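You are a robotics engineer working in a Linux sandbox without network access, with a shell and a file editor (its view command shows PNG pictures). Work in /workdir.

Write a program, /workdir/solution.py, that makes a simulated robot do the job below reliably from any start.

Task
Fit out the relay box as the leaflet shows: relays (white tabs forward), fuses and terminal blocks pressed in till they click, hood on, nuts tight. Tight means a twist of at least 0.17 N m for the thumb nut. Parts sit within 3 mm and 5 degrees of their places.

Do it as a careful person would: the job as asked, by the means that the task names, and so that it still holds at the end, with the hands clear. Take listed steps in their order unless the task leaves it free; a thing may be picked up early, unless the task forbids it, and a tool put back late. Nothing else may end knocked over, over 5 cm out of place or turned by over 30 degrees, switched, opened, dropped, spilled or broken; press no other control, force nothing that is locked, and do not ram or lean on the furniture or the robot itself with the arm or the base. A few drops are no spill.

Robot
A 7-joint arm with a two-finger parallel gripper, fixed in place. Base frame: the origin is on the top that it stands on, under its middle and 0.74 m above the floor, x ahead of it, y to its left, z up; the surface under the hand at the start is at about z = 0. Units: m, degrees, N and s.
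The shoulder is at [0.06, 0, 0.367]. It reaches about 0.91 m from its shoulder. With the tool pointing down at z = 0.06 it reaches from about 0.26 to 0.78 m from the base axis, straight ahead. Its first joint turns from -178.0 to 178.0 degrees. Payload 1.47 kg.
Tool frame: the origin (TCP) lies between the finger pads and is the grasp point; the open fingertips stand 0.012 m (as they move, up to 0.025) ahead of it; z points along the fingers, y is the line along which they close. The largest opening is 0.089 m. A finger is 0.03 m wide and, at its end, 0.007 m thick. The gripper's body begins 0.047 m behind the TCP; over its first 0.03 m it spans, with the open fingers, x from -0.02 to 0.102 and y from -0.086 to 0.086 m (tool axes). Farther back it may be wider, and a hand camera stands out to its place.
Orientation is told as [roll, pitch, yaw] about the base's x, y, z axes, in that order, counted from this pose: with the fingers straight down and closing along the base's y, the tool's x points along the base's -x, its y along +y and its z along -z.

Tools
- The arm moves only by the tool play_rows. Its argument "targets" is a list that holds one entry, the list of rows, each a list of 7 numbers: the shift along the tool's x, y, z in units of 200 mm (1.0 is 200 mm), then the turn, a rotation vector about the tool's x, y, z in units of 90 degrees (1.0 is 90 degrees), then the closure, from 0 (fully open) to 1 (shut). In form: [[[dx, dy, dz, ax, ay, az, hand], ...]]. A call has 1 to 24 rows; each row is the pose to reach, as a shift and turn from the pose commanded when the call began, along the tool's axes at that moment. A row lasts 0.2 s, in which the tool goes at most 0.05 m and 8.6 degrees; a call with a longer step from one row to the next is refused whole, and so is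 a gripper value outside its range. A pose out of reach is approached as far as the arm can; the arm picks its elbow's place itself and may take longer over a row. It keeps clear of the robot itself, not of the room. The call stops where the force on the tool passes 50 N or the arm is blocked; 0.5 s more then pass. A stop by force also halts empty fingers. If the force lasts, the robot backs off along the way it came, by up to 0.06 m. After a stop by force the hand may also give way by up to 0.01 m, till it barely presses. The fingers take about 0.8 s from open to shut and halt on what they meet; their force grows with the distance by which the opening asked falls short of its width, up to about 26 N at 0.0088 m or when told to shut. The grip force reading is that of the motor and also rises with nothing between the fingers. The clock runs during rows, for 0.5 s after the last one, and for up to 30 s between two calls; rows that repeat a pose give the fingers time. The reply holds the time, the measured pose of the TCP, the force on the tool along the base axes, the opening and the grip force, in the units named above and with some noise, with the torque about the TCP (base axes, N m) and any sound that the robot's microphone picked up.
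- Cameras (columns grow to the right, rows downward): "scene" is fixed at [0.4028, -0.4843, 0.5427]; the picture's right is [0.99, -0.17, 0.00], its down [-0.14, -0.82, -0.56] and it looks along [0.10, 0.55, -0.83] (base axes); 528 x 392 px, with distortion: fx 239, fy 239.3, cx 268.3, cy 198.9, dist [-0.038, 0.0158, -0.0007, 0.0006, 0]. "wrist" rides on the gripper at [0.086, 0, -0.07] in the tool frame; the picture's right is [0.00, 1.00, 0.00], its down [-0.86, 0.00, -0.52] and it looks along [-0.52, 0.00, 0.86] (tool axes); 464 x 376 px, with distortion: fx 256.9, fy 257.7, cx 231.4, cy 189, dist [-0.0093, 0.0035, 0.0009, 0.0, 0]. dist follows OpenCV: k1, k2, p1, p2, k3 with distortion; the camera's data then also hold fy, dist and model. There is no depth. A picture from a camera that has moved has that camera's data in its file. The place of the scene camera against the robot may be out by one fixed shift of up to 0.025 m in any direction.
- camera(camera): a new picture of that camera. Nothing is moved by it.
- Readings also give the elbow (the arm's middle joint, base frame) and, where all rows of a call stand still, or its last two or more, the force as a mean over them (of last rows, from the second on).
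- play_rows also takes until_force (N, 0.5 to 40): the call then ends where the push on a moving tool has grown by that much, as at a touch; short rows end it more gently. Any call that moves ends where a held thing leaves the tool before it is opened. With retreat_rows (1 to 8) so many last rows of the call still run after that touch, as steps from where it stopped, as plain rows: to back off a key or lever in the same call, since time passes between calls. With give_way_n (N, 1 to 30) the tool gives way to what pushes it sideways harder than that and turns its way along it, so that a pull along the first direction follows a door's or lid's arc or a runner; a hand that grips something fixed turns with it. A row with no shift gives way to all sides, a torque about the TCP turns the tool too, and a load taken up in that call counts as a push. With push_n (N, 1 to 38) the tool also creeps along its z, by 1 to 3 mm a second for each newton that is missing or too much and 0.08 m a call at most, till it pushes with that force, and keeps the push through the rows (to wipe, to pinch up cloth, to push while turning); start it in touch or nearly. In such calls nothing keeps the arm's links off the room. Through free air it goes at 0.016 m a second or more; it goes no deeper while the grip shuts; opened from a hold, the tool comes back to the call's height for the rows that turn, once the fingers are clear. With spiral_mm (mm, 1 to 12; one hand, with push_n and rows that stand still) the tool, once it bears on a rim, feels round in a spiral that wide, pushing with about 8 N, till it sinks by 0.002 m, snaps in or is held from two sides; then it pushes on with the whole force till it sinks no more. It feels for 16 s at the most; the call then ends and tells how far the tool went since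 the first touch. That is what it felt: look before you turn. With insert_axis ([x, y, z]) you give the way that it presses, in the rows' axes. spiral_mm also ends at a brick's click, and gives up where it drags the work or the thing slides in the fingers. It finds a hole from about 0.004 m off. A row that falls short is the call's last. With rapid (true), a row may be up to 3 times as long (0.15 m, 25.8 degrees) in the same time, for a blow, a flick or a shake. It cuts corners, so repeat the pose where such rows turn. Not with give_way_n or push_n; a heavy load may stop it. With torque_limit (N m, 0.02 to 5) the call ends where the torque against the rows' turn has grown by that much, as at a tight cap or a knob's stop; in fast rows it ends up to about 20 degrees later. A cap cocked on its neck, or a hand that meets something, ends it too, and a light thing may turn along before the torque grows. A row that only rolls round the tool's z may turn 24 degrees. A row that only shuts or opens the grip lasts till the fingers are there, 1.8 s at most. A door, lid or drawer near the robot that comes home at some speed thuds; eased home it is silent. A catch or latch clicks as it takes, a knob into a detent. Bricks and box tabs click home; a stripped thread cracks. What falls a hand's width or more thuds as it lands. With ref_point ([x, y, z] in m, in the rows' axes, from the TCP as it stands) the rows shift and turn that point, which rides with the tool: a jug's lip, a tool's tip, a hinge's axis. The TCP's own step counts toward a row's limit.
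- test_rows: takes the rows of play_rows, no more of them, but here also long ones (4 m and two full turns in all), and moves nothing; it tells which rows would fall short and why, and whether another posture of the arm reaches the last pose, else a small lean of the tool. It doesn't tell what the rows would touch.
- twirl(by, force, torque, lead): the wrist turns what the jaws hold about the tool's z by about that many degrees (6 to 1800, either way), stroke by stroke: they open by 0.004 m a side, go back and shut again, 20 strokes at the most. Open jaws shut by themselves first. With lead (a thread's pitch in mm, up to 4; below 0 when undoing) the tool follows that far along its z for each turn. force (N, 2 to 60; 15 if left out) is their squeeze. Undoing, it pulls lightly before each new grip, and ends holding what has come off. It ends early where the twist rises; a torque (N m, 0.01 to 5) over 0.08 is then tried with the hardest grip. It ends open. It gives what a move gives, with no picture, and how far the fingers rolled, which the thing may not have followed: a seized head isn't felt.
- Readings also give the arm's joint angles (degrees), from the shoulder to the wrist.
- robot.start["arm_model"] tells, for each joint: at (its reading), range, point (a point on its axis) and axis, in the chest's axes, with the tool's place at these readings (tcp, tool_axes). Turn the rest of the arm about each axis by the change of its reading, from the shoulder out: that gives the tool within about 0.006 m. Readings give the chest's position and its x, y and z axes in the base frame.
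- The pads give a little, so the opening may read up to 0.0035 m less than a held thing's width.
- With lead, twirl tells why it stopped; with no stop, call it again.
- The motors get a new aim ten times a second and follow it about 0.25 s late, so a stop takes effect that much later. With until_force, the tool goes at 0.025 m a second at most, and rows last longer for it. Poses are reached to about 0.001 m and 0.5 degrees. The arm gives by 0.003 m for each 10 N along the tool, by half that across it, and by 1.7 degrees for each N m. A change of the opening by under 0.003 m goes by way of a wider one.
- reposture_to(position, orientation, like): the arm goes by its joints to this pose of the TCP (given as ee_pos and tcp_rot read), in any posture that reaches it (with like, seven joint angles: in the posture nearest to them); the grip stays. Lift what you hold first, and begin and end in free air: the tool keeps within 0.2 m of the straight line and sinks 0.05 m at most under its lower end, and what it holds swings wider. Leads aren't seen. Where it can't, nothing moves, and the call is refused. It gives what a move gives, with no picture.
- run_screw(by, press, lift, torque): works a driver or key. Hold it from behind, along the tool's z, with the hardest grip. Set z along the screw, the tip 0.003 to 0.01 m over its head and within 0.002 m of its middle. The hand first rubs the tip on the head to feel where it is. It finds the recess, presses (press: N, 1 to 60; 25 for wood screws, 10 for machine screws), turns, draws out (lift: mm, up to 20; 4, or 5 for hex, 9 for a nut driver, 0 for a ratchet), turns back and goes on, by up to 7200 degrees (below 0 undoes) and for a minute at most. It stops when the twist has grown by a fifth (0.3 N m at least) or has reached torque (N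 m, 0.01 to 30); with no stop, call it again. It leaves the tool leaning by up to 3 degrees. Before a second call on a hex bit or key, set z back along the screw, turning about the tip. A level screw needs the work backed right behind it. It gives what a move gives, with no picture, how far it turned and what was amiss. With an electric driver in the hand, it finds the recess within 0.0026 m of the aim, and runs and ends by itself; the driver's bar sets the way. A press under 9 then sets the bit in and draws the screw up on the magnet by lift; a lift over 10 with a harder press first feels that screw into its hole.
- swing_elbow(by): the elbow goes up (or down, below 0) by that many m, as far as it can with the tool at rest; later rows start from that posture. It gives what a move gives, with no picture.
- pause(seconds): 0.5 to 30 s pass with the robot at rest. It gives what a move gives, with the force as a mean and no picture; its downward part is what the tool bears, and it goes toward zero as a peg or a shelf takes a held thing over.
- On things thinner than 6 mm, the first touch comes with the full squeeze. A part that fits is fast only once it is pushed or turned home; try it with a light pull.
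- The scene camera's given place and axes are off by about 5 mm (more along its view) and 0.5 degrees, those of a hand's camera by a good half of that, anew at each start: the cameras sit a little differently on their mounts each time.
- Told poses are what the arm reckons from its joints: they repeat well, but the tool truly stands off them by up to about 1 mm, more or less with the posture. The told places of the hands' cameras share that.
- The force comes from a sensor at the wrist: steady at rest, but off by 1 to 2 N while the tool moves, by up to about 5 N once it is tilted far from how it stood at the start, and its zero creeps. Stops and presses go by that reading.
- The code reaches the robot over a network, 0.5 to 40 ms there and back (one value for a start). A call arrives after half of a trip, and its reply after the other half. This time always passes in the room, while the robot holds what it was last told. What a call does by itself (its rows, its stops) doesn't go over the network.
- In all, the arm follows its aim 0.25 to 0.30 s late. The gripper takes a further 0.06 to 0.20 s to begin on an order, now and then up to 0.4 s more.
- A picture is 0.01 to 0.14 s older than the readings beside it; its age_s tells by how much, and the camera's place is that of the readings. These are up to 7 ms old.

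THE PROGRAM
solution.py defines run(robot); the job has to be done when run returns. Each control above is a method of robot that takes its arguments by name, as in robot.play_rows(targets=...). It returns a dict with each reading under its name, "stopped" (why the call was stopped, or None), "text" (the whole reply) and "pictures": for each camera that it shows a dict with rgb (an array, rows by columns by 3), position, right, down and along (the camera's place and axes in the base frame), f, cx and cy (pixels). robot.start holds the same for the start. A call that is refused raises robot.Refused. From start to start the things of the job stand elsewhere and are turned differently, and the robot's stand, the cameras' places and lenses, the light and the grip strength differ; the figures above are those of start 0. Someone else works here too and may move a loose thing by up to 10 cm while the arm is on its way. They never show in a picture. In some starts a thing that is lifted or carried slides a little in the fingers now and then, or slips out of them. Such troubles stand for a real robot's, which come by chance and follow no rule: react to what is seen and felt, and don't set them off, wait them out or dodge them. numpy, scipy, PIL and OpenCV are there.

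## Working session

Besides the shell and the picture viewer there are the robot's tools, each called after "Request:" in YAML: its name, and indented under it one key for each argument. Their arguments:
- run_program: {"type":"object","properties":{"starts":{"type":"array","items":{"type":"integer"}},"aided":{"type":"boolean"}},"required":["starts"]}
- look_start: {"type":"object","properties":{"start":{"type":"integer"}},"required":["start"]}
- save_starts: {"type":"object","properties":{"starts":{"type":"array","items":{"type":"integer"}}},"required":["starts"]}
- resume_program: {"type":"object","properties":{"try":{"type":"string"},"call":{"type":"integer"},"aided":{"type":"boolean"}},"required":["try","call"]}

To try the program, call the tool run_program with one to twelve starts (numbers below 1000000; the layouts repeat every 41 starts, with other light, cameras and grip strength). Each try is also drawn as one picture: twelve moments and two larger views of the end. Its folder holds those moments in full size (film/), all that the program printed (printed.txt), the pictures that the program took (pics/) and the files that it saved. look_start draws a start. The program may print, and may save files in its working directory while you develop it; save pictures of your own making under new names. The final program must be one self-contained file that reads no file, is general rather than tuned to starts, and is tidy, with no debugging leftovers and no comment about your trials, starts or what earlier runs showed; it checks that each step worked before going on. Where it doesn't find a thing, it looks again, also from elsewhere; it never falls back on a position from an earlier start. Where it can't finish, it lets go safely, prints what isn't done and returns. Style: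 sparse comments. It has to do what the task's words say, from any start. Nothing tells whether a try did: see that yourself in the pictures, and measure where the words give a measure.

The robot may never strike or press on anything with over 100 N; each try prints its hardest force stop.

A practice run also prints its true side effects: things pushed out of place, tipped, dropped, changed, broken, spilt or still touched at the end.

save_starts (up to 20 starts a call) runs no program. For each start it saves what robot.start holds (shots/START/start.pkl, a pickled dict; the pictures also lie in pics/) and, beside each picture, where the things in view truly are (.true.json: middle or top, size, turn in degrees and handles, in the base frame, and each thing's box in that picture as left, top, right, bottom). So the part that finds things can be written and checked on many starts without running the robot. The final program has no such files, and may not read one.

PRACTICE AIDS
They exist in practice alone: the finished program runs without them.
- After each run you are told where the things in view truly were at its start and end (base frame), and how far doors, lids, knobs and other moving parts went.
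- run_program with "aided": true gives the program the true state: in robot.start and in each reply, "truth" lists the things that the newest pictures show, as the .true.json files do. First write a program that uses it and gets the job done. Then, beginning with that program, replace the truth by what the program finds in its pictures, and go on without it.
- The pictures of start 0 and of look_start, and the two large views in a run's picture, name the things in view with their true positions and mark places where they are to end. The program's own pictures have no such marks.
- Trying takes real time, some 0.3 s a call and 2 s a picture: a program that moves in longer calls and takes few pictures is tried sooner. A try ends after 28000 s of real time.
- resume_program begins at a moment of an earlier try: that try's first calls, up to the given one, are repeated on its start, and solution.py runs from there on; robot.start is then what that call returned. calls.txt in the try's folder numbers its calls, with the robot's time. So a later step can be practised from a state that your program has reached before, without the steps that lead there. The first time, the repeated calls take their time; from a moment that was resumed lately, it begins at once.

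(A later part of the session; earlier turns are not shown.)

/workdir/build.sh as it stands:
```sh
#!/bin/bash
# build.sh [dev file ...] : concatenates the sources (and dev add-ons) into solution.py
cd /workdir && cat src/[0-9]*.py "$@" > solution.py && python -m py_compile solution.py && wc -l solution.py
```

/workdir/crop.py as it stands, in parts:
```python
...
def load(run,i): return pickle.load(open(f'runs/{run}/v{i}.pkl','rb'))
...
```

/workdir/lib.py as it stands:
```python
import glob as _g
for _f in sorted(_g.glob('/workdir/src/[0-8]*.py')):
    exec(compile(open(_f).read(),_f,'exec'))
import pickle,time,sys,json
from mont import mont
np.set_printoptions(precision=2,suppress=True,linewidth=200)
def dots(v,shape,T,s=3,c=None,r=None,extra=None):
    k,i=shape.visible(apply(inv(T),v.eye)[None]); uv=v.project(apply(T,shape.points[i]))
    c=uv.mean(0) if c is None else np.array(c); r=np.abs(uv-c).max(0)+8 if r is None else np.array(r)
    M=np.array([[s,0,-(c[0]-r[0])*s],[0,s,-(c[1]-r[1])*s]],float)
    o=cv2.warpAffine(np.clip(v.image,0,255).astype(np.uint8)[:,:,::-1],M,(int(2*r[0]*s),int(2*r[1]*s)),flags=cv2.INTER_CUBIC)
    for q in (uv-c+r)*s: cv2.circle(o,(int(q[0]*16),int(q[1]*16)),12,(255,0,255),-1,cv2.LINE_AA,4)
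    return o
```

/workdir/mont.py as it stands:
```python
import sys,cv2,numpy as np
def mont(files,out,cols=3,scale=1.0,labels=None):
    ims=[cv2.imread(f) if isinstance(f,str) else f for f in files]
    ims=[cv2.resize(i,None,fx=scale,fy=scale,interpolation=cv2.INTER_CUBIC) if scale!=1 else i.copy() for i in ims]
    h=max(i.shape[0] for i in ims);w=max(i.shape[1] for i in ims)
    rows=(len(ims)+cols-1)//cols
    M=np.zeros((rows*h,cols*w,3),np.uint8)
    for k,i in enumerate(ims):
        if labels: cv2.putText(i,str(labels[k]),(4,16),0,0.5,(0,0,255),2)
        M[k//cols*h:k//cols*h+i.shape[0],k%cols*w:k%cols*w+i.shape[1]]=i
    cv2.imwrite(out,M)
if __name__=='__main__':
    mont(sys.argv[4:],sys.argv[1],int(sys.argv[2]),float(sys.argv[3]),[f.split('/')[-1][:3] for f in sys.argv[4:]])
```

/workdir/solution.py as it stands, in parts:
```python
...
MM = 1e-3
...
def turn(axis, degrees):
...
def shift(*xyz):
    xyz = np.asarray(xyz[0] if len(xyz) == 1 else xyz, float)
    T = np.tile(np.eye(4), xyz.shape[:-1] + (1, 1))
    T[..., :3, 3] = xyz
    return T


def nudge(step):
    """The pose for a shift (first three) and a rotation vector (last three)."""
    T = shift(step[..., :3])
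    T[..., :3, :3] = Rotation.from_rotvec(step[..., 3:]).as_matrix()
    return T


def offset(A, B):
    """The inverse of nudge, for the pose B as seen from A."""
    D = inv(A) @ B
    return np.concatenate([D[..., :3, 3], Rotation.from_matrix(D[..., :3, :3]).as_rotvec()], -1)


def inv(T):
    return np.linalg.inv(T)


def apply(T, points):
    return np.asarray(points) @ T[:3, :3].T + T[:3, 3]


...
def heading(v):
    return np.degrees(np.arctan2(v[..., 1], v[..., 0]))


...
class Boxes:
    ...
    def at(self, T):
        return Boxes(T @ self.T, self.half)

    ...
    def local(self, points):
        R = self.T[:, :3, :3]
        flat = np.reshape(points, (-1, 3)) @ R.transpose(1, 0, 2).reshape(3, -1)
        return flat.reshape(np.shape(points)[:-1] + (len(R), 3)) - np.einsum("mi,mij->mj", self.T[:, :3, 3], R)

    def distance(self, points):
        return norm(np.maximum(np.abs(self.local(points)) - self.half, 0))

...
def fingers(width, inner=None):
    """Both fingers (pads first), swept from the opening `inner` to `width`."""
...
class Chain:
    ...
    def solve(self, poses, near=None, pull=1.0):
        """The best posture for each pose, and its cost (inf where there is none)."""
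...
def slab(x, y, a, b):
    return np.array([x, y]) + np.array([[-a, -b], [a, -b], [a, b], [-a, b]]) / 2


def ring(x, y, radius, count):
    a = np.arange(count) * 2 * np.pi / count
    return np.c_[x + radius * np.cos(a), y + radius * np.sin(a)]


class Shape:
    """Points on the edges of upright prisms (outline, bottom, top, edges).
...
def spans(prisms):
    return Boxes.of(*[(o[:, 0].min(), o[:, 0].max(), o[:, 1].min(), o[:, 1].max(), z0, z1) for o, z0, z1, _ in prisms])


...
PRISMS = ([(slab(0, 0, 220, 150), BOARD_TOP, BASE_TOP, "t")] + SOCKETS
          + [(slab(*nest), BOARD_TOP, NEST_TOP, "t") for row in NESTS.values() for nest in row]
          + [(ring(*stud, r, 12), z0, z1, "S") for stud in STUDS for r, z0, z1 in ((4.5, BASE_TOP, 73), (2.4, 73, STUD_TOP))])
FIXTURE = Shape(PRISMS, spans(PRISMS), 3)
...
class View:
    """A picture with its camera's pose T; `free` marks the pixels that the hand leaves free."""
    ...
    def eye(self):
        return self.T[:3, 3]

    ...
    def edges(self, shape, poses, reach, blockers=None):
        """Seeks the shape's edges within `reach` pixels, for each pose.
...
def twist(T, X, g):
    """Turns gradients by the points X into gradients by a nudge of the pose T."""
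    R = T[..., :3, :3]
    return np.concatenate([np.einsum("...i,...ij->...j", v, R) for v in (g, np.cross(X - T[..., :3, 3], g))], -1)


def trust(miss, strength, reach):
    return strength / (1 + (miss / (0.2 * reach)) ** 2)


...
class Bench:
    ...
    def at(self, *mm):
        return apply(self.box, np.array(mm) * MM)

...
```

Request:
run_program:
  starts: [2,6,9,10,11,19,21,27,28,31,34,38]
  aided: true

```text
start 2: the program ran to its end; ended at 118 s after 86 calls; force stops 0; side effects: none; picture: runs/010_start2/film.png
truly, at the start (base frame, m): clear hood middle [0.311, 0.205, 0.044], turned -45.0 degrees; blue relay middle [0.355, -0.209, 0.018], turned -107.0 degrees; orange relay middle [0.396, -0.122, 0.026], turned 75.0 degrees; orange relay middle [0.441, -0.134, 0.026], turned -58.0 degrees; blue relay middle [0.742, -0.219, 0.026], turned -174.0 degrees; red fuse middle [0.649, -0.309, 0.013], turned 99.0 degrees; yellow fuse middle [0.583, -0.279, 0.018], turned -159.0 degrees; purple fuse middle [0.501, -0.271, 0.013], turned 9.0 degrees; white fuse middle [0.705, -0.334, 0.011], turned 178.0 degrees; six-way terminal block middle [0.764, -0.117, 0.021], turned 40.0 degrees; three-way terminal block middle [0.394, -0.211, 0.007], turned -53.0 degrees; five-way terminal block middle [0.482, -0.219, 0.021], turned -45.0 degrees; four-way terminal block middle [0.552, -0.339, 0.013], turned -74.0 degrees; thumb nut middle [0.282, -0.035, 0.015], turned 58.0 degrees; thumb nut middle [0.382, 0.25, 0.015], turned 44.0 degrees; relay box leaflet middle [0.642, 0.189, 0.133], turned -45.0 degrees
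truly, at the end (base frame, m): clear hood middle [0.311, 0.205, 0.044], turned -45.0 degrees; blue relay middle [0.355, -0.209, 0.018], turned -107.0 degrees; orange relay middle [0.396, -0.122, 0.026], turned 75.0 degrees; orange relay middle [0.441, -0.134, 0.026], turned -58.0 degrees; blue relay middle [0.742, -0.219, 0.026], turned -174.0 degrees; red fuse middle [0.649, -0.309, 0.013], turned 99.0 degrees; yellow fuse middle [0.583, -0.279, 0.018], turned -159.0 degrees; purple fuse middle [0.501, -0.271, 0.013], turned 9.0 degrees; white fuse middle [0.705, -0.334, 0.011], turned 178.0 degrees; six-way terminal block middle [0.764, -0.117, 0.021], turned 40.0 degrees; three-way terminal block middle [0.394, -0.211, 0.007], turned -53.0 degrees; five-way terminal block middle [0.482, -0.219, 0.021], turned -45.0 degrees; four-way terminal block middle [0.552, -0.339, 0.013], turned -74.0 degrees; thumb nut middle [0.282, -0.035, 0.015], turned 58.0 degrees; thumb nut middle [0.382, 0.25, 0.015], turned 44.0 degrees; label feeder middle [0.757, -0.402, 0.038], turned -45.0 degrees

start 6: the program ran to its end; ended at 129 s after 98 calls; force stops 0; side effects: none; picture: runs/010_start6/film.png
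truly, at the start (base frame, m): clear hood middle [0.625, -0.365, 0.044], turned 180.0 degrees; blue relay middle [0.197, -0.2, 0.026], turned 175.0 degrees; orange relay middle [0.316, -0.448, 0.026], turned -44.0 degrees; orange relay middle [0.296, -0.187, 0.026], turned -74.0 degrees; blue relay middle [0.152, -0.253, 0.026], turned 168.0 degrees; red fuse middle [0.25, -0.288, 0.016], turned -4.0 degrees; yellow fuse middle [0.378, -0.203, 0.013], turned -24.0 degrees; purple fuse middle [0.216, -0.262, 0.013], turned -179.0 degrees; white fuse middle [0.194, -0.453, 0.013], turned 142.0 degrees; six-way terminal block middle [0.065, -0.472, 0.021], turned -78.0 degrees; three-way terminal block middle [0.184, -0.052, 0.013], turned 134.0 degrees; five-way terminal block middle [0.419, -0.438, 0.021], turned -11.0 degrees; four-way terminal block middle [0.238, -0.438, 0.021], turned 72.0 degrees; thumb nut middle [0.518, -0.205, 0.015], turned 81.0 degrees; thumb nut middle [0.471, -0.154, 0.011], turned -76.0 degrees
truly, at the end (base frame, m): clear hood middle [0.625, -0.365, 0.044], turned 180.0 degrees; blue relay middle [0.197, -0.2, 0.026], turned 175.0 degrees; orange relay middle [0.316, -0.448, 0.026], turned -44.0 degrees; orange relay middle [0.296, -0.187, 0.026], turned -74.0 degrees; blue relay middle [0.152, -0.253, 0.026], turned 168.0 degrees; red fuse middle [0.25, -0.288, 0.016], turned -4.0 degrees; yellow fuse middle [0.378, -0.203, 0.013], turned -24.0 degrees; purple fuse middle [0.216, -0.262, 0.013], turned -179.0 degrees; white fuse middle [0.194, -0.453, 0.013], turned 142.0 degrees; six-way terminal block middle [0.065, -0.472, 0.021], turned -78.0 degrees; three-way terminal block middle [0.184, -0.052, 0.013], turned 134.0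 degrees; five-way terminal block middle [0.419, -0.438, 0.021], turned -11.0 degrees; four-way terminal block middle [0.238, -0.438, 0.021], turned 72.0 degrees; thumb nut middle [0.518, -0.205, 0.015], turned 81.0 degrees; thumb nut middle [0.471, -0.154, 0.011], turned -76.0 degrees; label feeder middle [-0.12, -0.251, 0.038], turned 180.0 degrees

start 9: the program ran to its end; ended at 120 s after 90 calls; force stops 0; side effects: none; picture: runs/010_start9/film.png
truly, at the start (base frame, m): clear hood middle [0.075, 0.365, 0.044], turned 0.0 degrees; blue relay middle [0.522, 0.255, 0.026], turned -95.0 degrees; orange relay middle [0.337, 0.229, 0.026], turned -88.0 degrees; orange relay middle [0.454, 0.191, 0.026], turned -178.0 degrees; blue relay middle [0.482, 0.105, 0.018], turned -80.0 degrees; red fuse middle [0.407, 0.174, 0.013], turned 126.0 degrees; yellow fuse middle [0.695, 0.294, 0.013], turned 36.0 degrees; purple fuse middle [0.624, 0.261, 0.013], turned 148.0 degrees; white fuse middle [0.602, 0.497, 0.008], turned -110.0 degrees; six-way terminal block middle [0.509, 0.2, 0.021], turned -135.0 degrees; three-way terminal block middle [0.221, 0.465, 0.021], turned 22.0 degrees; five-way terminal block middle [0.307, 0.46, 0.021], turned 25.0 degrees; four-way terminal block middle [0.345, 0.185, 0.021], turned 3.0 degrees; thumb nut middle [0.286, 0.153, 0.011], turned -94.0 degrees; relay box base middle [0.32, 0.34, 0.047], turned 0.0 degrees; relay kit board middle [0.32, 0.32, 0.009], turned 0.0 degrees
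truly, at the end (base frame, m): clear hood middle [0.075, 0.365, 0.044], turned 0.0 degrees; blue relay middle [0.522, 0.255, 0.026], turned -95.0 degrees; orange relay middle [0.337, 0.229, 0.026], turned -88.0 degrees; orange relay middle [0.454, 0.191, 0.026], turned -178.0 degrees; blue relay middle [0.482, 0.105, 0.018], turned -80.0 degrees; red fuse middle [0.407, 0.174, 0.013], turned 126.0 degrees; yellow fuse middle [0.695, 0.294, 0.013], turned 36.0 degrees; purple fuse middle [0.624, 0.261, 0.013], turned 148.0 degrees; six-way terminal block middle [0.509, 0.2, 0.021], turned -135.0 degrees; four-way terminal block middle [0.345, 0.185, 0.021], turned 3.0 degrees; thumb nut middle [0.286, 0.153, 0.011], turned -94.0 degrees; label feeder middle [0.82, 0.251, 0.038], turned 0.0 degrees; address label middle [0.82, 0.214, 0.075], turned 0.0 degrees; brown mailer left inner wall middle [0.956, 0.085, 0.002], turned to 0.0 degrees (shut 90.0, open 0.0); relay kit board middle [0.32, 0.32, 0.009], turned 0.0 degrees; relay box base middle [0.32, 0.34, 0.047], turned 0.0 degrees
truly, parts that move: brown mailer left inner wall turns from 90 (shut) to 0 (open) degrees: 0 at the start, 0 to 0 on the way, 0 at the end; brown mailer left wall top turns from 90 (shut) to 0 (open) degrees: 0 at the start, 0 to 0 on the way, 0 at the end; brown mailer left lid wing turns from 90 (shut) to 0 (open) degrees: 0 at the start, 0 to 0 on the way, 0 at the end

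start 10: the program ran to its end; ended at 146 s after 101 calls; force stops 0; side effects: none; picture: runs/010_start10/film.png
truly, at the start (base frame, m): clear hood middle [0.267, 0.334, 0.044], turned 49.0 degrees; blue relay middle [0.559, 0.074, 0.026], turned -51.0 degrees; orange relay middle [0.411, -0.253, 0.008], turned 16.0 degrees; orange relay middle [0.74, -0.129, 0.026], turned -166.0 degrees; blue relay middle [0.532, -0.153, 0.026], turned 22.0 degrees; red fuse middle [0.393, -0.06, 0.013], turned -43.0 degrees; yellow fuse middle [0.276, 0.121, 0.013], turned 36.0 degrees; purple fuse middle [0.618, -0.231, 0.013], turned 70.0 degrees; white fuse middle [0.291, 0.032, 0.013], turned 179.0 degrees; six-way terminal block middle [0.695, -0.281, 0.007], turned -133.0 degrees; three-way terminal block middle [0.616, -0.038, 0.017], turned -74.0 degrees; five-way terminal block middle [0.344, -0.033, 0.021], turned -10.0 degrees; four-way terminal block middle [0.698, -0.104, 0.021], turned -69.0 degrees; thumb nut middle [0.272, -0.137, 0.007], turned -34.0 degrees; thumb nut middle [0.217, 0.125, 0.015], turned -150.0 degrees; address label middle [0.696, -0.393, 0.075], turned -45.0 degrees
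truly, at the end (base frame, m): clear hood middle [0.267, 0.334, 0.044], turned 49.0 degrees; blue relay middle [0.559, 0.074, 0.026], turned -51.0 degrees; orange relay middle [0.411, -0.253, 0.008], turned 16.0 degrees; orange relay middle [0.74, -0.129, 0.026], turned -166.0 degrees; blue relay middle [0.532, -0.153, 0.026], turned 22.0 degrees; red fuse middle [0.393, -0.06, 0.013], turned -43.0 degrees; yellow fuse middle [0.276, 0.121, 0.013], turned 36.0 degrees; purple fuse middle [0.618, -0.231, 0.013], turned 70.0 degrees; white fuse middle [0.291, 0.032, 0.013], turned 179.0 degrees; six-way terminal block middle [0.695, -0.281, 0.007], turned -133.0 degrees; three-way terminal block middle [0.616, -0.038, 0.017], turned -74.0 degrees; five-way terminal block middle [0.344, -0.033, 0.021], turned -10.0 degrees; four-way terminal block middle [0.698, -0.104, 0.021], turned -69.0 degrees; thumb nut middle [0.272, -0.137, 0.007], turned -34.0 degrees; thumb nut middle [0.217, 0.125, 0.015], turned -150.0 degrees; label feeder middle [0.722, -0.367, 0.038], turned -45.0 degrees

start 11: the program ran to its end; ended at 128 s after 94 calls; force stops 0; side effects: none; picture: runs/010_start11/film.png
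truly, at the start (base frame, m): clear hood middle [0.075, 0.365, 0.044], turned 0.0 degrees; blue relay middle [0.737, 0.298, 0.017], turned 83.0 degrees; orange relay middle [0.337, 0.188, 0.026], turned 156.0 degrees; orange relay middle [0.469, 0.341, 0.026], turned -78.0 degrees; blue relay middle [0.651, 0.325, 0.026], turned 76.0 degrees; red fuse middle [0.632, 0.364, 0.013], turned -122.0 degrees; yellow fuse middle [0.681, 0.279, 0.013], turned -159.0 degrees; purple fuse middle [0.382, 0.166, 0.013], turned 13.0 degrees; white fuse middle [0.691, 0.474, 0.013], turned -19.0 degrees; six-way terminal block middle [0.584, 0.275, 0.021], turned -79.0 degrees; three-way terminal block middle [0.175, 0.204, 0.021], turned -99.0 degrees; five-way terminal block middle [0.709, 0.168, 0.021], turned 79.0 degrees; four-way terminal block middle [0.504, 0.268, 0.021], turned 172.0 degrees; thumb nut middle [0.136, 0.461, 0.015], turned -156.0 degrees; thumb nut middle [0.039, 0.265, 0.015], turned 164.0 degrees; relay box leaflet middle [0.32, 0.588, 0.133], turned 0.0 degrees
truly, at the end (base frame, m): clear hood middle [0.075, 0.365, 0.044], turned 0.0 degrees; blue relay middle [0.737, 0.298, 0.017], turned 83.0 degrees; orange relay middle [0.337, 0.188, 0.026], turned 156.0 degrees; orange relay middle [0.469, 0.341, 0.026], turned -78.0 degrees; blue relay middle [0.651, 0.325, 0.026], turned 76.0 degrees; red fuse middle [0.632, 0.364, 0.013], turned -122.0 degrees; yellow fuse middle [0.681, 0.279, 0.013], turned -159.0 degrees; purple fuse middle [0.382, 0.166, 0.013], turned 13.0 degrees; white fuse middle [0.691, 0.474, 0.013], turned -19.0 degrees; six-way terminal block middle [0.584, 0.275, 0.021], turned -79.0 degrees; three-way terminal block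 middle [0.175, 0.204, 0.021], turned -99.0 degrees; five-way terminal block middle [0.709, 0.168, 0.021], turned 79.0 degrees; four-way terminal block middle [0.504, 0.268, 0.021], turned 172.0 degrees; thumb nut middle [0.136, 0.461, 0.015], turned -156.0 degrees; thumb nut middle [0.039, 0.265, 0.015], turned 164.0 degrees; label feeder middle [0.82, 0.251, 0.038], turned 0.0 degrees
trouble thumb nut no place to look from

start 19: the program ran to its end; ended at 123 s after 88 calls; force stops 0; side effects: none; picture: runs/010_start19/film.png
truly, at the start (base frame, m): clear hood middle [0.24, 0.276, 0.044], turned -45.0 degrees; blue relay middle [0.299, -0.001, 0.026], turned -148.0 degrees; orange relay middle [0.333, -0.04, 0.026], turned -95.0 degrees; orange relay middle [0.681, -0.132, 0.026], turned 47.0 degrees; blue relay middle [0.595, -0.221, 0.026], turned -162.0 degrees; red fuse middle [0.48, -0.26, 0.011], turned 39.0 degrees; yellow fuse middle [0.72, -0.218, 0.005], turned 36.0 degrees; purple fuse middle [0.48, -0.098, 0.013], turned 120.0 degrees; white fuse middle [0.588, -0.313, 0.008], turned 117.0 degrees; six-way terminal block middle [0.379, -0.126, 0.021], turned 153.0 degrees; three-way terminal block middle [0.672, 0.02, 0.013], turned -169.0 degrees; five-way terminal block middle [0.548, -0.152, 0.021], turned 36.0 degrees; four-way terminal block middle [0.511, -0.122, 0.021], turned -25.0 degrees; thumb nut middle [0.33, -0.101, 0.015], turned 59.0 degrees; thumb nut middle [0.251, -0.037, 0.009], turned -157.0 degrees; relay box base middle [0.396, 0.085, 0.047], turned -45.0 degrees
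truly, at the end (base frame, m): clear hood middle [0.24, 0.276, 0.044], turned -45.0 degrees; blue relay middle [0.299, -0.001, 0.026], turned -148.0 degrees; orange relay middle [0.333, -0.04, 0.026], turned -95.0 degrees; orange relay middle [0.681, -0.132, 0.026], turned 47.0 degrees; blue relay middle [0.595, -0.221, 0.026], turned -162.0 degrees; red fuse middle [0.48, -0.26, 0.011], turned 39.0 degrees; yellow fuse middle [0.72, -0.218, 0.005], turned 36.0 degrees; purple fuse middle [0.48, -0.098, 0.013], turned 120.0 degrees; white fuse middle [0.588, -0.313, 0.008], turned 117.0 degrees; six-way terminal block middle [0.379, -0.126, 0.021], turned 153.0 degrees; three-way terminal block middle [0.672, 0.02, 0.013], turned -169.0 degrees; five-way terminal block middle [0.548, -0.152, 0.021], turned 36.0 degrees; four-way terminal block middle [0.511, -0.122, 0.021], turned -25.0 degrees; thumb nut middle [0.33, -0.101, 0.015], turned 59.0 degrees; thumb nut middle [0.251, -0.037, 0.009], turned -157.0 degrees; label feeder middle [0.687, -0.332, 0.038], turned -45.0 degrees

start 21: the program ran to its end; ended at 130 s after 91 calls; force stops 0; side effects: none; picture: runs/010_start21/film.png
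truly, at the start (base frame, m): clear hood middle [0.175, 0.365, 0.044], turned 0.0 degrees; blue relay middle [0.287, 0.232, 0.026], turned 66.0 degrees; orange relay middle [0.437, 0.187, 0.026], turned -176.0 degrees; orange relay middle [0.642, 0.202, 0.02], turned 164.0 degrees; blue relay middle [0.649, 0.367, 0.026], turned 75.0 degrees; red fuse middle [0.624, 0.146, 0.01], turned 90.0 degrees; yellow fuse middle [0.484, 0.206, 0.013], turned -109.0 degrees; purple fuse middle [0.669, 0.202, 0.013], turned -94.0 degrees; white fuse middle [0.605, 0.387, 0.023], turned 81.0 degrees; six-way terminal block middle [0.729, 0.131, 0.013], turned 66.0 degrees; three-way terminal block middle [0.32, 0.191, 0.021], turned -163.0 degrees; five-way terminal block middle [0.802, 0.387, 0.021], turned 46.0 degrees; four-way terminal block middle [0.667, 0.274, 0.021], turned 72.0 degrees; thumb nut middle [0.13, 0.452, 0.015], turned 49.0 degrees; thumb nut middle [0.188, 0.246, 0.015], turned -99.0 degrees; relay box base middle [0.42, 0.34, 0.047], turned 0.0 degrees
truly, at the end (base frame, m): clear hood middle [0.175, 0.365, 0.044], turned 0.0 degrees; blue relay middle [0.287, 0.232, 0.026], turned 66.0 degrees; orange relay middle [0.437, 0.187, 0.026], turned -176.0 degrees; orange relay middle [0.642, 0.202, 0.02], turned 164.0 degrees; blue relay middle [0.649, 0.367, 0.026], turned 75.0 degrees; red fuse middle [0.624, 0.146, 0.01], turned 90.0 degrees; yellow fuse middle [0.484, 0.206, 0.013], turned -109.0 degrees; white fuse middle [0.605, 0.387, 0.023], turned 81.0 degrees; six-way terminal block middle [0.729, 0.131, 0.013], turned 66.0 degrees; three-way terminal block middle [0.32, 0.191, 0.021], turned -163.0 degrees; five-way terminal block middle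 [0.802, 0.387, 0.021], turned 46.0 degrees; four-way terminal block middle [0.667, 0.274, 0.021], turned 72.0 degrees; thumb nut middle [0.13, 0.452, 0.015], turned 49.0 degrees; thumb nut middle [0.188, 0.246, 0.015], turned -99.0 degrees; label feeder middle [0.92, 0.251, 0.038], turned 0.0 degrees; address label middle [0.92, 0.214, 0.075], turned 0.0 degrees

start 27: the program ran to its end; ended at 143 s after 93 calls; force stops 0; side effects: none; picture: runs/010_start27/film.png
truly, at the start (base frame, m): clear hood middle [0.251, 0.274, 0.044], turned -62.0 degrees; blue relay middle [0.355, -0.241, 0.018], turned -158.0 degrees; orange relay middle [0.379, -0.071, 0.026], turned -117.0 degrees; orange relay middle [0.54, -0.17, 0.026], turned 126.0 degrees; blue relay middle [0.441, -0.187, 0.026], turned -3.0 degrees; red fuse middle [0.302, -0.123, 0.005], turned 168.0 degrees; yellow fuse middle [0.48, 0.149, 0.013], turned -142.0 degrees; purple fuse middle [0.471, -0.267, 0.009], turned 77.0 degrees; white fuse middle [0.613, -0.22, 0.013], turned 77.0 degrees; six-way terminal block middle [0.702, -0.064, 0.021], turned -67.0 degrees; three-way terminal block middle [0.373, -0.19, 0.013], turned -152.0 degrees; five-way terminal block middle [0.24, -0.063, 0.007], turned -15.0 degrees; four-way terminal block middle [0.402, -0.129, 0.021], turned 29.0 degrees; thumb nut middle [0.199, 0.016, 0.011], turned 128.0 degrees; thumb nut middle [0.171, 0.187, 0.015], turned 146.0 degrees; relay box leaflet middle [0.606, 0.225, 0.133], turned -45.0 degrees
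truly, at the end (base frame, m): clear hood middle [0.251, 0.274, 0.044], turned -62.0 degrees; blue relay middle [0.355, -0.241, 0.018], turned -158.0 degrees; orange relay middle [0.379, -0.071, 0.026], turned -117.0 degrees; orange relay middle [0.54, -0.17, 0.026], turned 126.0 degrees; blue relay middle [0.441, -0.187, 0.026], turned -3.0 degrees; red fuse middle [0.302, -0.123, 0.005], turned 168.0 degrees; yellow fuse middle [0.48, 0.149, 0.013], turned -142.0 degrees; purple fuse middle [0.471, -0.267, 0.009], turned 77.0 degrees; white fuse middle [0.613, -0.22, 0.013], turned 77.0 degrees; six-way terminal block middle [0.702, -0.064, 0.021], turned -67.0 degrees; three-way terminal block middle [0.373, -0.19, 0.013], turned -152.0 degrees; five-way terminal block middle [0.24, -0.063, 0.007], turned -15.0 degrees; four-way terminal block middle [0.402, -0.129, 0.021], turned 29.0 degrees; thumb nut middle [0.199, 0.016, 0.011], turned 128.0 degrees; thumb nut middle [0.171, 0.187, 0.015], turned 146.0 degrees; label feeder middle [0.722, -0.367, 0.038], turned -45.0 degrees

start 28: the program ran to its end; ended at 123 s after 89 calls; force stops 0; side effects: none; picture: runs/010_start28/film.png
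truly, at the start (base frame, m): clear hood middle [0.381, -0.001, 0.044], turned 108.0 degrees; blue relay middle [0.124, -0.571, 0.018], turned -151.0 degrees; orange relay middle [0.523, -0.593, 0.014], turned -62.0 degrees; orange relay middle [0.173, -0.349, 0.026], turned -120.0 degrees; blue relay middle [0.446, -0.471, 0.026], turned -65.0 degrees; red fuse middle [0.185, -0.586, 0.013], turned -125.0 degrees; yellow fuse middle [0.195, -0.653, 0.013], turned 179.0 degrees; purple fuse middle [0.089, -0.398, 0.005], turned -39.0 degrees; white fuse middle [0.462, -0.513, 0.013], turned 170.0 degrees; six-way terminal block middle [0.256, -0.638, 0.021], turned 78.0 degrees; three-way terminal block middle [0.444, -0.201, 0.021], turned -90.0 degrees; five-way terminal block middle [0.33, -0.407, 0.021], turned -29.0 degrees; four-way terminal block middle [0.235, -0.278, 0.021], turned 10.0 degrees; thumb nut middle [0.231, -0.172, 0.015], turned 79.0 degrees; thumb nut middle [0.146, -0.279, 0.013], turned -84.0 degrees; relay box base middle [0.34, -0.27, 0.047], turned -90.0 degrees
truly, at the end (base frame, m): clear hood middle [0.381, -0.001, 0.044], turned 108.0 degrees; blue relay middle [0.124, -0.571, 0.018], turned -151.0 degrees; orange relay middle [0.523, -0.593, 0.014], turned -62.0 degrees; orange relay middle [0.173, -0.349, 0.026], turned -120.0 degrees; blue relay middle [0.446, -0.471, 0.026], turned -65.0 degrees; red fuse middle [0.185, -0.586, 0.013], turned -125.0 degrees; yellow fuse middle [0.195, -0.653, 0.013], turned 179.0 degrees; purple fuse middle [0.089, -0.398, 0.005], turned -39.0 degrees; white fuse middle [0.462, -0.513, 0.013], turned 170.0 degrees; six-way terminal block middle [0.256, -0.638, 0.021], turned 78.0 degrees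; three-way terminal block middle [0.444, -0.201, 0.021], turned -90.0 degrees; five-way terminal block middle [0.33, -0.407, 0.021], turned -29.0 degrees; four-way terminal block middle [0.235, -0.278, 0.021], turned 10.0 degrees; thumb nut middle [0.231, -0.172, 0.015], turned 79.0 degrees; thumb nut middle [0.146, -0.279, 0.013], turned -84.0 degrees; address label middle [0.214, -0.77, 0.075], turned -90.0 degrees

start 31: the program ran to its end; ended at 132 s after 93 calls; force stops 0; side effects: none; picture: runs/010_start31/film.png
truly, at the start (base frame, m): clear hood middle [0.311, 0.205, 0.044], turned -45.0 degrees; blue relay middle [0.537, -0.103, 0.026], turned 128.0 degrees; orange relay middle [0.653, -0.025, 0.026], turned -56.0 degrees; orange relay middle [0.81, -0.268, 0.014], turned 0.0 degrees; blue relay middle [0.726, -0.115, 0.026], turned -78.0 degrees; red fuse middle [0.369, -0.135, 0.013], turned -43.0 degrees; yellow fuse middle [0.358, -0.099, 0.013], turned -12.0 degrees; purple fuse middle [0.546, -0.151, 0.013], turned 32.0 degrees; white fuse middle [0.573, -0.215, 0.013], turned -37.0 degrees; six-way terminal block middle [0.579, -0.315, 0.021], turned -10.0 degrees; three-way terminal block middle [0.395, -0.074, 0.021], turned -66.0 degrees; five-way terminal block middle [0.584, -0.403, 0.013], turned 143.0 degrees; four-way terminal block middle [0.624, 0.017, 0.021], turned 66.0 degrees; thumb nut middle [0.309, -0.043, 0.015], turned 90.0 degrees; thumb nut middle [0.231, -0.016, 0.011], turned -37.0 degrees; relay kit board middle [0.453, 0.0, 0.009], turned -45.0 degrees
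truly, at the end (base frame, m): clear hood middle [0.311, 0.205, 0.044], turned -45.0 degrees; blue relay middle [0.537, -0.103, 0.026], turned 128.0 degrees; orange relay middle [0.653, -0.025, 0.026], turned -56.0 degrees; orange relay middle [0.81, -0.268, 0.014], turned 0.0 degrees; blue relay middle [0.726, -0.115, 0.026], turned -78.0 degrees; red fuse middle [0.369, -0.135, 0.013], turned -43.0 degrees; yellow fuse middle [0.358, -0.099, 0.013], turned -12.0 degrees; purple fuse middle [0.546, -0.151, 0.013], turned 32.0 degrees; white fuse middle [0.573, -0.215, 0.013], turned -37.0 degrees; six-way terminal block middle [0.579, -0.315, 0.021], turned -10.0 degrees; three-way terminal block middle [0.395, -0.074, 0.021], turned -66.0 degrees; five-way terminal block middle [0.584, -0.403, 0.013], turned 143.0 degrees; four-way terminal block middle [0.624, 0.017, 0.021], turned 66.0 degrees; thumb nut middle [0.309, -0.043, 0.015], turned 90.0 degrees; thumb nut middle [0.231, -0.016, 0.011], turned -37.0 degrees; label feeder middle [0.757, -0.402, 0.038], turned -45.0 degrees

start 34: the program ran to its end; ended at 121 s after 86 calls; force stops 0; side effects: none; picture: runs/010_start34/film.png
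truly, at the start (base frame, m): clear hood middle [0.138, 0.339, 0.044], turned -87.0 degrees; blue relay middle [0.51, 0.361, 0.016], turned -34.0 degrees; orange relay middle [0.636, 0.473, 0.026], turned 58.0 degrees; orange relay middle [0.7, 0.368, 0.026], turned 14.0 degrees; blue relay middle [0.614, 0.185, 0.026], turned 39.0 degrees; red fuse middle [0.541, 0.182, 0.013], turned -47.0 degrees; yellow fuse middle [0.481, 0.167, 0.013], turned -173.0 degrees; purple fuse middle [0.556, 0.458, 0.013], turned -166.0 degrees; white fuse middle [0.339, 0.097, 0.005], turned -25.0 degrees; six-way terminal block middle [0.639, 0.117, 0.013], turned 27.0 degrees; three-way terminal block middle [0.694, 0.286, 0.021], turned 69.0 degrees; five-way terminal block middle [0.668, 0.43, 0.021], turned -7.0 degrees; four-way terminal block middle [0.431, 0.142, 0.007], turned 177.0 degrees; thumb nut middle [0.321, 0.22, 0.015], turned 82.0 degrees; thumb nut middle [0.195, 0.148, 0.008], turned -153.0 degrees; address label middle [0.82, 0.214, 0.075], turned 0.0 degrees
truly, at the end (base frame, m): clear hood middle [0.138, 0.339, 0.044], turned -87.0 degrees; blue relay middle [0.51, 0.361, 0.016], turned -34.0 degrees; orange relay middle [0.636, 0.473, 0.026], turned 58.0 degrees; orange relay middle [0.7, 0.368, 0.026], turned 14.0 degrees; blue relay middle [0.614, 0.185, 0.026], turned 39.0 degrees; red fuse middle [0.541, 0.182, 0.013], turned -47.0 degrees; yellow fuse middle [0.481, 0.167, 0.013], turned -173.0 degrees; purple fuse middle [0.556, 0.458, 0.013], turned -166.0 degrees; white fuse middle [0.339, 0.097, 0.005], turned -25.0 degrees; six-way terminal block middle [0.639, 0.117, 0.013], turned 27.0 degrees; three-way terminal block middle [0.694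, 0.286, 0.021], turned 69.0 degrees; five-way terminal block middle [0.668, 0.43, 0.021], turned -7.0 degrees; four-way terminal block middle [0.431, 0.142, 0.007], turned 177.0 degrees; thumb nut middle [0.321, 0.22, 0.015], turned 82.0 degrees; thumb nut middle [0.195, 0.148, 0.008], turned -153.0 degrees; label feeder middle [0.82, 0.251, 0.038], turned 0.0 degrees

start 38: the program ran to its end; ended at 123 s after 84 calls; force stops 0; side effects: none; picture: runs/010_start38/film.png
truly, at the start (base frame, m): clear hood middle [0.24, 0.276, 0.044], turned -45.0 degrees; blue relay middle [0.446, -0.187, 0.026], turned 6.0 degrees; orange relay middle [0.716, -0.063, 0.026], turned 108.0 degrees; orange relay middle [0.553, 0.045, 0.026], turned -50.0 degrees; blue relay middle [0.303, -0.046, 0.026], turned 58.0 degrees; red fuse middle [0.449, -0.286, 0.005], turned 106.0 degrees; yellow fuse middle [0.524, 0.129, 0.013], turned 32.0 degrees; purple fuse middle [0.588, -0.193, 0.013], turned -161.0 degrees; white fuse middle [0.242, -0.075, 0.005], turned -48.0 degrees; six-way terminal block middle [0.744, -0.012, 0.007], turned -31.0 degrees; three-way terminal block middle [0.246, 0.027, 0.021], turned -26.0 degrees; five-way terminal block middle [0.387, -0.124, 0.021], turned -168.0 degrees; four-way terminal block middle [0.735, -0.139, 0.021], turned 136.0 degrees; thumb nut middle [0.327, 0.304, 0.015], turned -178.0 degrees; thumb nut middle [0.169, -0.008, 0.007], turned -105.0 degrees; relay box leaflet middle [0.558, 0.282, 0.133], turned -45.0 degrees
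truly, at the end (base frame, m): clear hood middle [0.24, 0.276, 0.044], turned -45.0 degrees; blue relay middle [0.446, -0.187, 0.026], turned 6.0 degrees; orange relay middle [0.716, -0.063, 0.026], turned 108.0 degrees; orange relay middle [0.553, 0.045, 0.026], turned -50.0 degrees; blue relay middle [0.303, -0.046, 0.026], turned 58.0 degrees; red fuse middle [0.449, -0.286, 0.005], turned 106.0 degrees; yellow fuse middle [0.524, 0.129, 0.013], turned 32.0 degrees; purple fuse middle [0.588, -0.193, 0.013], turned -161.0 degrees; white fuse middle [0.242, -0.075, 0.005], turned -48.0 degrees; six-way terminal block middle [0.744, -0.012, 0.007], turned -31.0 degrees; three-way terminal block middle [0.246, 0.027, 0.021], turned -26.0 degrees; five-way terminal block middle [0.387, -0.124, 0.021], turned -168.0 degrees; four-way terminal block middle [0.735, -0.139, 0.021], turned 136.0 degrees; thumb nut middle [0.327, 0.304, 0.015], turned -178.0 degrees; thumb nut middle [0.169, -0.008, 0.007], turned -105.0 degrees; label feeder middle [0.687, -0.332, 0.038], turned -45.0 degrees
```

```bash
cd /workdir
cat >> lib.py <<'E'
STARTS=[2,6,9,10,11,19,21,27,28,31,34,38]
def dataset(s,run='010',gamma=1):
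    d=pickle.load(open(f'/workdir/runs/{run}_start{s}/data.pkl','rb')); V=[]
    for p in d['views']:
        p['rgb']=cv2.imdecode(np.frombuffer(p['png'],np.uint8),1)
        v=View(p,d['mount'],fingers(p['width']).at(p['tool'])); v.tag=p['tag']; v.tool=p['tool']; v.width=p['width']; v.free[-22:]=0; V.append(v)
        if gamma!=1: v.image=((v.image/128)**gamma*128/gamma).astype(np.float32)
    d['V']=V; return d
E
cat > t_geo.py <<'E'
from lib import *
import scipy.sparse as sp, scipy.sparse.linalg as spl
gamma=float(sys.argv[1])
D=[dataset(s,gamma=gamma) for s in STARTS]
G=[[*o.mean(0),*np.ptp(o,axis=0),z1] for o,z0,z1,e in PRISMS]; G=np.array(G); G0=G.copy()
def build(G):
    out=[]
    for g,(o,z0,z1,e) in zip(G,PRISMS):
        out.append((slab(*g[:4]) if len(o)==4 else ring(g[0],g[1],g[2]/2,12),z0,g[4],e))
    return out
for d in D:
    d['V']=[v for v in d['V'] if len(v.edges(FIXTURE,d['box'][None],2)[0])>150]; d['j']=np.zeros((len(d['V']),3))
    y=round(heading(d['box'][:3,0])/45)*45; d['level']=turn('z',y)
nG=G.size
for reach in (4,3,2,2,1.5,1.5):
    P=build(G); sh=Shape(P,spans(P),3); bx=spans(P)
    rows=[];ms=[];ws=[];o=nG;N=nG+sum(12+3*len(d['V']) for d in D); st=np.zeros(N); pull=np.zeros(N); st[:nG]=1/2e-3**2; pull[:nG]=(G0-G).ravel()*MM
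    for d in D:
        box=d['box']; n=len(d['V'])
        st[o:o+12+3*n]=1/np.r_[.02,.02,.0005,.002,.002,.002,[.002]*3,[.005]*3,[.0005]*3*n]**2
        pull[o:o+12+3*n]=np.r_[offset(box,shift(box[0,3],box[1,3],0)@d['level']),offset(d['mount'],np.eye(4)),-d['j'].ravel()]
        for k,v in enumerate(d['V']):
            v.T=shift(d['j'][k])@v.told@d['mount']
            _,X,miss,g,s=v.edges(sh,box[None],reach)
            L=apply(inv(box),X); gl=g@box[:3,:3]; dist=bx.distance(L)+1e-3*np.abs(np.abs(bx.local(L))-bx.half).min(-1)+1e-6*(np.arange(len(G))==0); own=dist.argmin(1); u=(L-bx.T[own,:3,3])/bx.half[own]
            rnd=np.array([len(p[0])>4 for p in P])[own]
            JG=np.c_[gl[:,0],gl[:,1],gl[:,0]*u[:,0]/2+rnd*gl[:,1]*u[:,1]/2,~rnd*gl[:,1]*u[:,1]/2,gl[:,2]*(u[:,2]+1)/2]
            vals=np.c_[JG,twist(box,X,g),-twist(v.T,X,g),-g]
            cols=np.c_[own[:,None]*5+np.arange(5),np.tile(np.r_[o+np.arange(12),o+12+3*k+np.arange(3)],(len(X),1))]
            rows.append(sp.csr_matrix((vals.ravel(),cols.ravel(),np.arange(len(X)+1)*20),shape=(len(X),N))); ms.append(miss); ws.append(s)
        o+=12+3*n
    J=sp.vstack(rows); miss=np.concatenate(ms); s=np.concatenate(ws); x=np.zeros(N)
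    for sc in (2,1):
        w=trust(miss-J@x,s,reach*sc)/(0.5*reach)**2
        x=np.linalg.solve((J.T@sp.diags(w)@J).toarray()+np.diag(st),J.T@(w*miss)+st*pull)
    G=G+x[:nG].reshape(-1,5)/MM; o=nG
    for d in D:
        n=len(d['V']); d['box']=d['box']@nudge(x[o:o+6]); d['mount']=d['mount']@nudge(x[o+6:o+12]); d['j']+=x[o+12:o+12+3*n].reshape(-1,3); o+=12+3*n
print('res',np.median(np.abs(miss[s>.5])))
G[:,:2]-=G[0,:2]
for i in range(0,len(G),4): print(*[g.round(1) for g in G[i:i+4]])
for s,d in zip(STARTS,D): print(s,(d['box'][:3,3]*1e3).round(1),np.degrees(offset(d['level'],d['box'])[3:]),(offset(np.eye(4),d['mount'])*1e3).round(1),d['j'].std(0)*1e3)
pickle.dump({s:(d['box'],d['mount']) for s,d in zip(STARTS,D)},open(f'cal{gamma}.pkl','wb'))
E
python t_geo.py 1 > a.txt & python t_geo.py 2.2 > b.txt; wait; cat a.txt; head -9 b.txt
```

```text
res 0.13985121250152588
[  0.    0.  219.3 149.3  26.4] [-54.   43.2  17.8  29.7  36.8] [-18.   43.2  17.8  29.7  36.9] [18.  43.2 17.7 29.6 37. ]
[53.9 43.2 17.7 29.6 37.1] [-54.   -2.8  13.8  27.6  36.9] [-18.   -2.8  13.7  27.6  37. ] [18.  -2.8 13.6 27.5 37.1]
[53.9 -2.8 13.6 27.5 37.1] [-75.  -52.8  36.1  14.   36.9] [-22.  -52.8  20.9  13.8  37.2] [ 29.  -52.8  30.9  13.8  37.3]
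[ 79.9 -52.8  25.8  13.7  37.4] [164.9  55.2  19.   26.   16.9] [214.9  55.2  19.   26.   17. ] [264.9  55.3  19.   26.   17. ]
[315.   55.3  19.   26.   17. ] [164.9 -19.8  12.   30.   17. ] [214.9 -19.8  12.   30.   17.1] [264.9 -19.8  11.9  30.   17.1]
[314.9 -19.8  11.9  30.   17.1] [ 134.9 -109.7   23.2   16.    17.2] [ 194.9 -109.8   33.3   16.    17.2] [ 254.9 -109.8   28.2   16.    17.2]
[ 314.9 -109.8   38.4   16.1   17.2] [-86.6  17.3   9.6   9.   73. ] [-86.7  17.1   5.3   4.8  85. ] [86.8 17.1  9.5  9.  73. ]
[87.4 17.   4.9  4.8 85. ]
2 [467.4  14.8   0.2] [0.07 0.05 0.01] [-1.4 -1.6 -1.2  0.5 -0.5  4.3] [0.2  0.18 0.22]
6 [ 379.3 -338.6    0.4] [ 0.04 -0.01  0.09] [ 2.8  2.1 -0.5  5.7  2.9 -3.4] [0.27 0.32 0.19]
9 [319.6 340.2  -0.2] [ 0.05 -0.04  0.04] [-0.1 -3.7 -3.5 -0.2 -0.4 -3.9] [0.29 0.42 0.43]
10 [431.3  50.6   0.4] [0.12 0.09 0.04] [-0.1 -0.4  0.3 -3.5 -7.4 -4.6] [0.22 0.3  0.19]
11 [319.4 341.   -0.4] [-0.   -0.13  0.11] [-0.4 -0.9 -4.8  2.5  5.9  1.5] [0.24 0.33 0.32]
19 [394.9  85.7   1.3] [ 0.15  0.17 -0.04] [ 1.1  0.3  7.  -0.7  1.   4.9] [0.26 0.47 0.54]
21 [420.7 339.    0. ] [ 0.08  0.02 -0.04] [-1.5  0.5 -3.9  5.1 -4.9 -0.4] [0.22 0.27 0.18]
27 [432.6  49.1   0.3] [ 0.11  0.06 -0.07] [ 0.3  0.8  1.6 -1.5  6.  -1. ] [0.23 0.3  0.26]
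28 [ 341.5 -269.8   -4.4] [0.06 0.08 0.02] [ 0.1 -1.2 -0.2  2.5  0.5 -4.1] [1.39 0.96 0.75]
31 [466.1  14.9   0.2] [0.02 0.08 0.03] [ 1.2  1.  -6.  -1.4  3.9  2.1] [0.27 0.36 0.33]
34 [322.6 340.5  -2.2] [ 0.   -0.07 -0.26] [-0.2 -2.2 -4.3 -2.  -0.9  0. ] [1.22 1.03 0.56]
38 [396.   84.3  -0.1] [ 0.01  0.02 -0.01] [ 1.1 -0.7 -2.4 -1.1 -0.3 -2.5] [0.27 0.3  0.31]
res 0.12375717610120773
[  0.    0.  218.4 148.4  27.2] [-53.9  43.3  18.   30.   37.2] [-17.9  43.3  18.   30.   37.2] [18.1 43.3 18.  30.  37.2]
[54.  43.4 18.  30.  37.2] [-53.9  -2.7  13.9  27.8  37.4] [-17.9  -2.6  13.9  27.8  37.3] [18.1 -2.6 13.9 27.8 37.3]
[54.  -2.6 13.9 27.9 37.3] [-74.9 -52.6  36.2  14.   37.5] [-21.9 -52.6  21.1  14.   37.5] [ 29.  -52.6  31.2  13.9  37.5]
[ 80.  -52.6  26.1  13.9  37.6] [165.   55.4  18.6  25.7  17. ] [215.   55.4  18.6  25.7  17. ] [265.   55.4  18.6  25.7  17. ]
[315.   55.4  18.6  25.7  17. ] [165.  -19.6  11.6  29.7  17.2] [215.  -19.6  11.6  29.7  17.2] [265.  -19.6  11.6  29.7  17.2]
[315.  -19.6  11.6  29.7  17.2] [ 135.1 -109.6   22.9   15.7   17.5] [ 195.1 -109.6   33.    15.7   17.4] [ 255.1 -109.6   27.9   15.7   17.4]
[ 315.1 -109.6   38.1   15.7   17.3] [-86.7  17.5   9.7   9.   73.1] [-86.8  17.2   5.3   4.8  85. ] [86.9 17.3  9.7  9.  73. ]
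[87.7 17.5  4.8  4.8 85. ]
```

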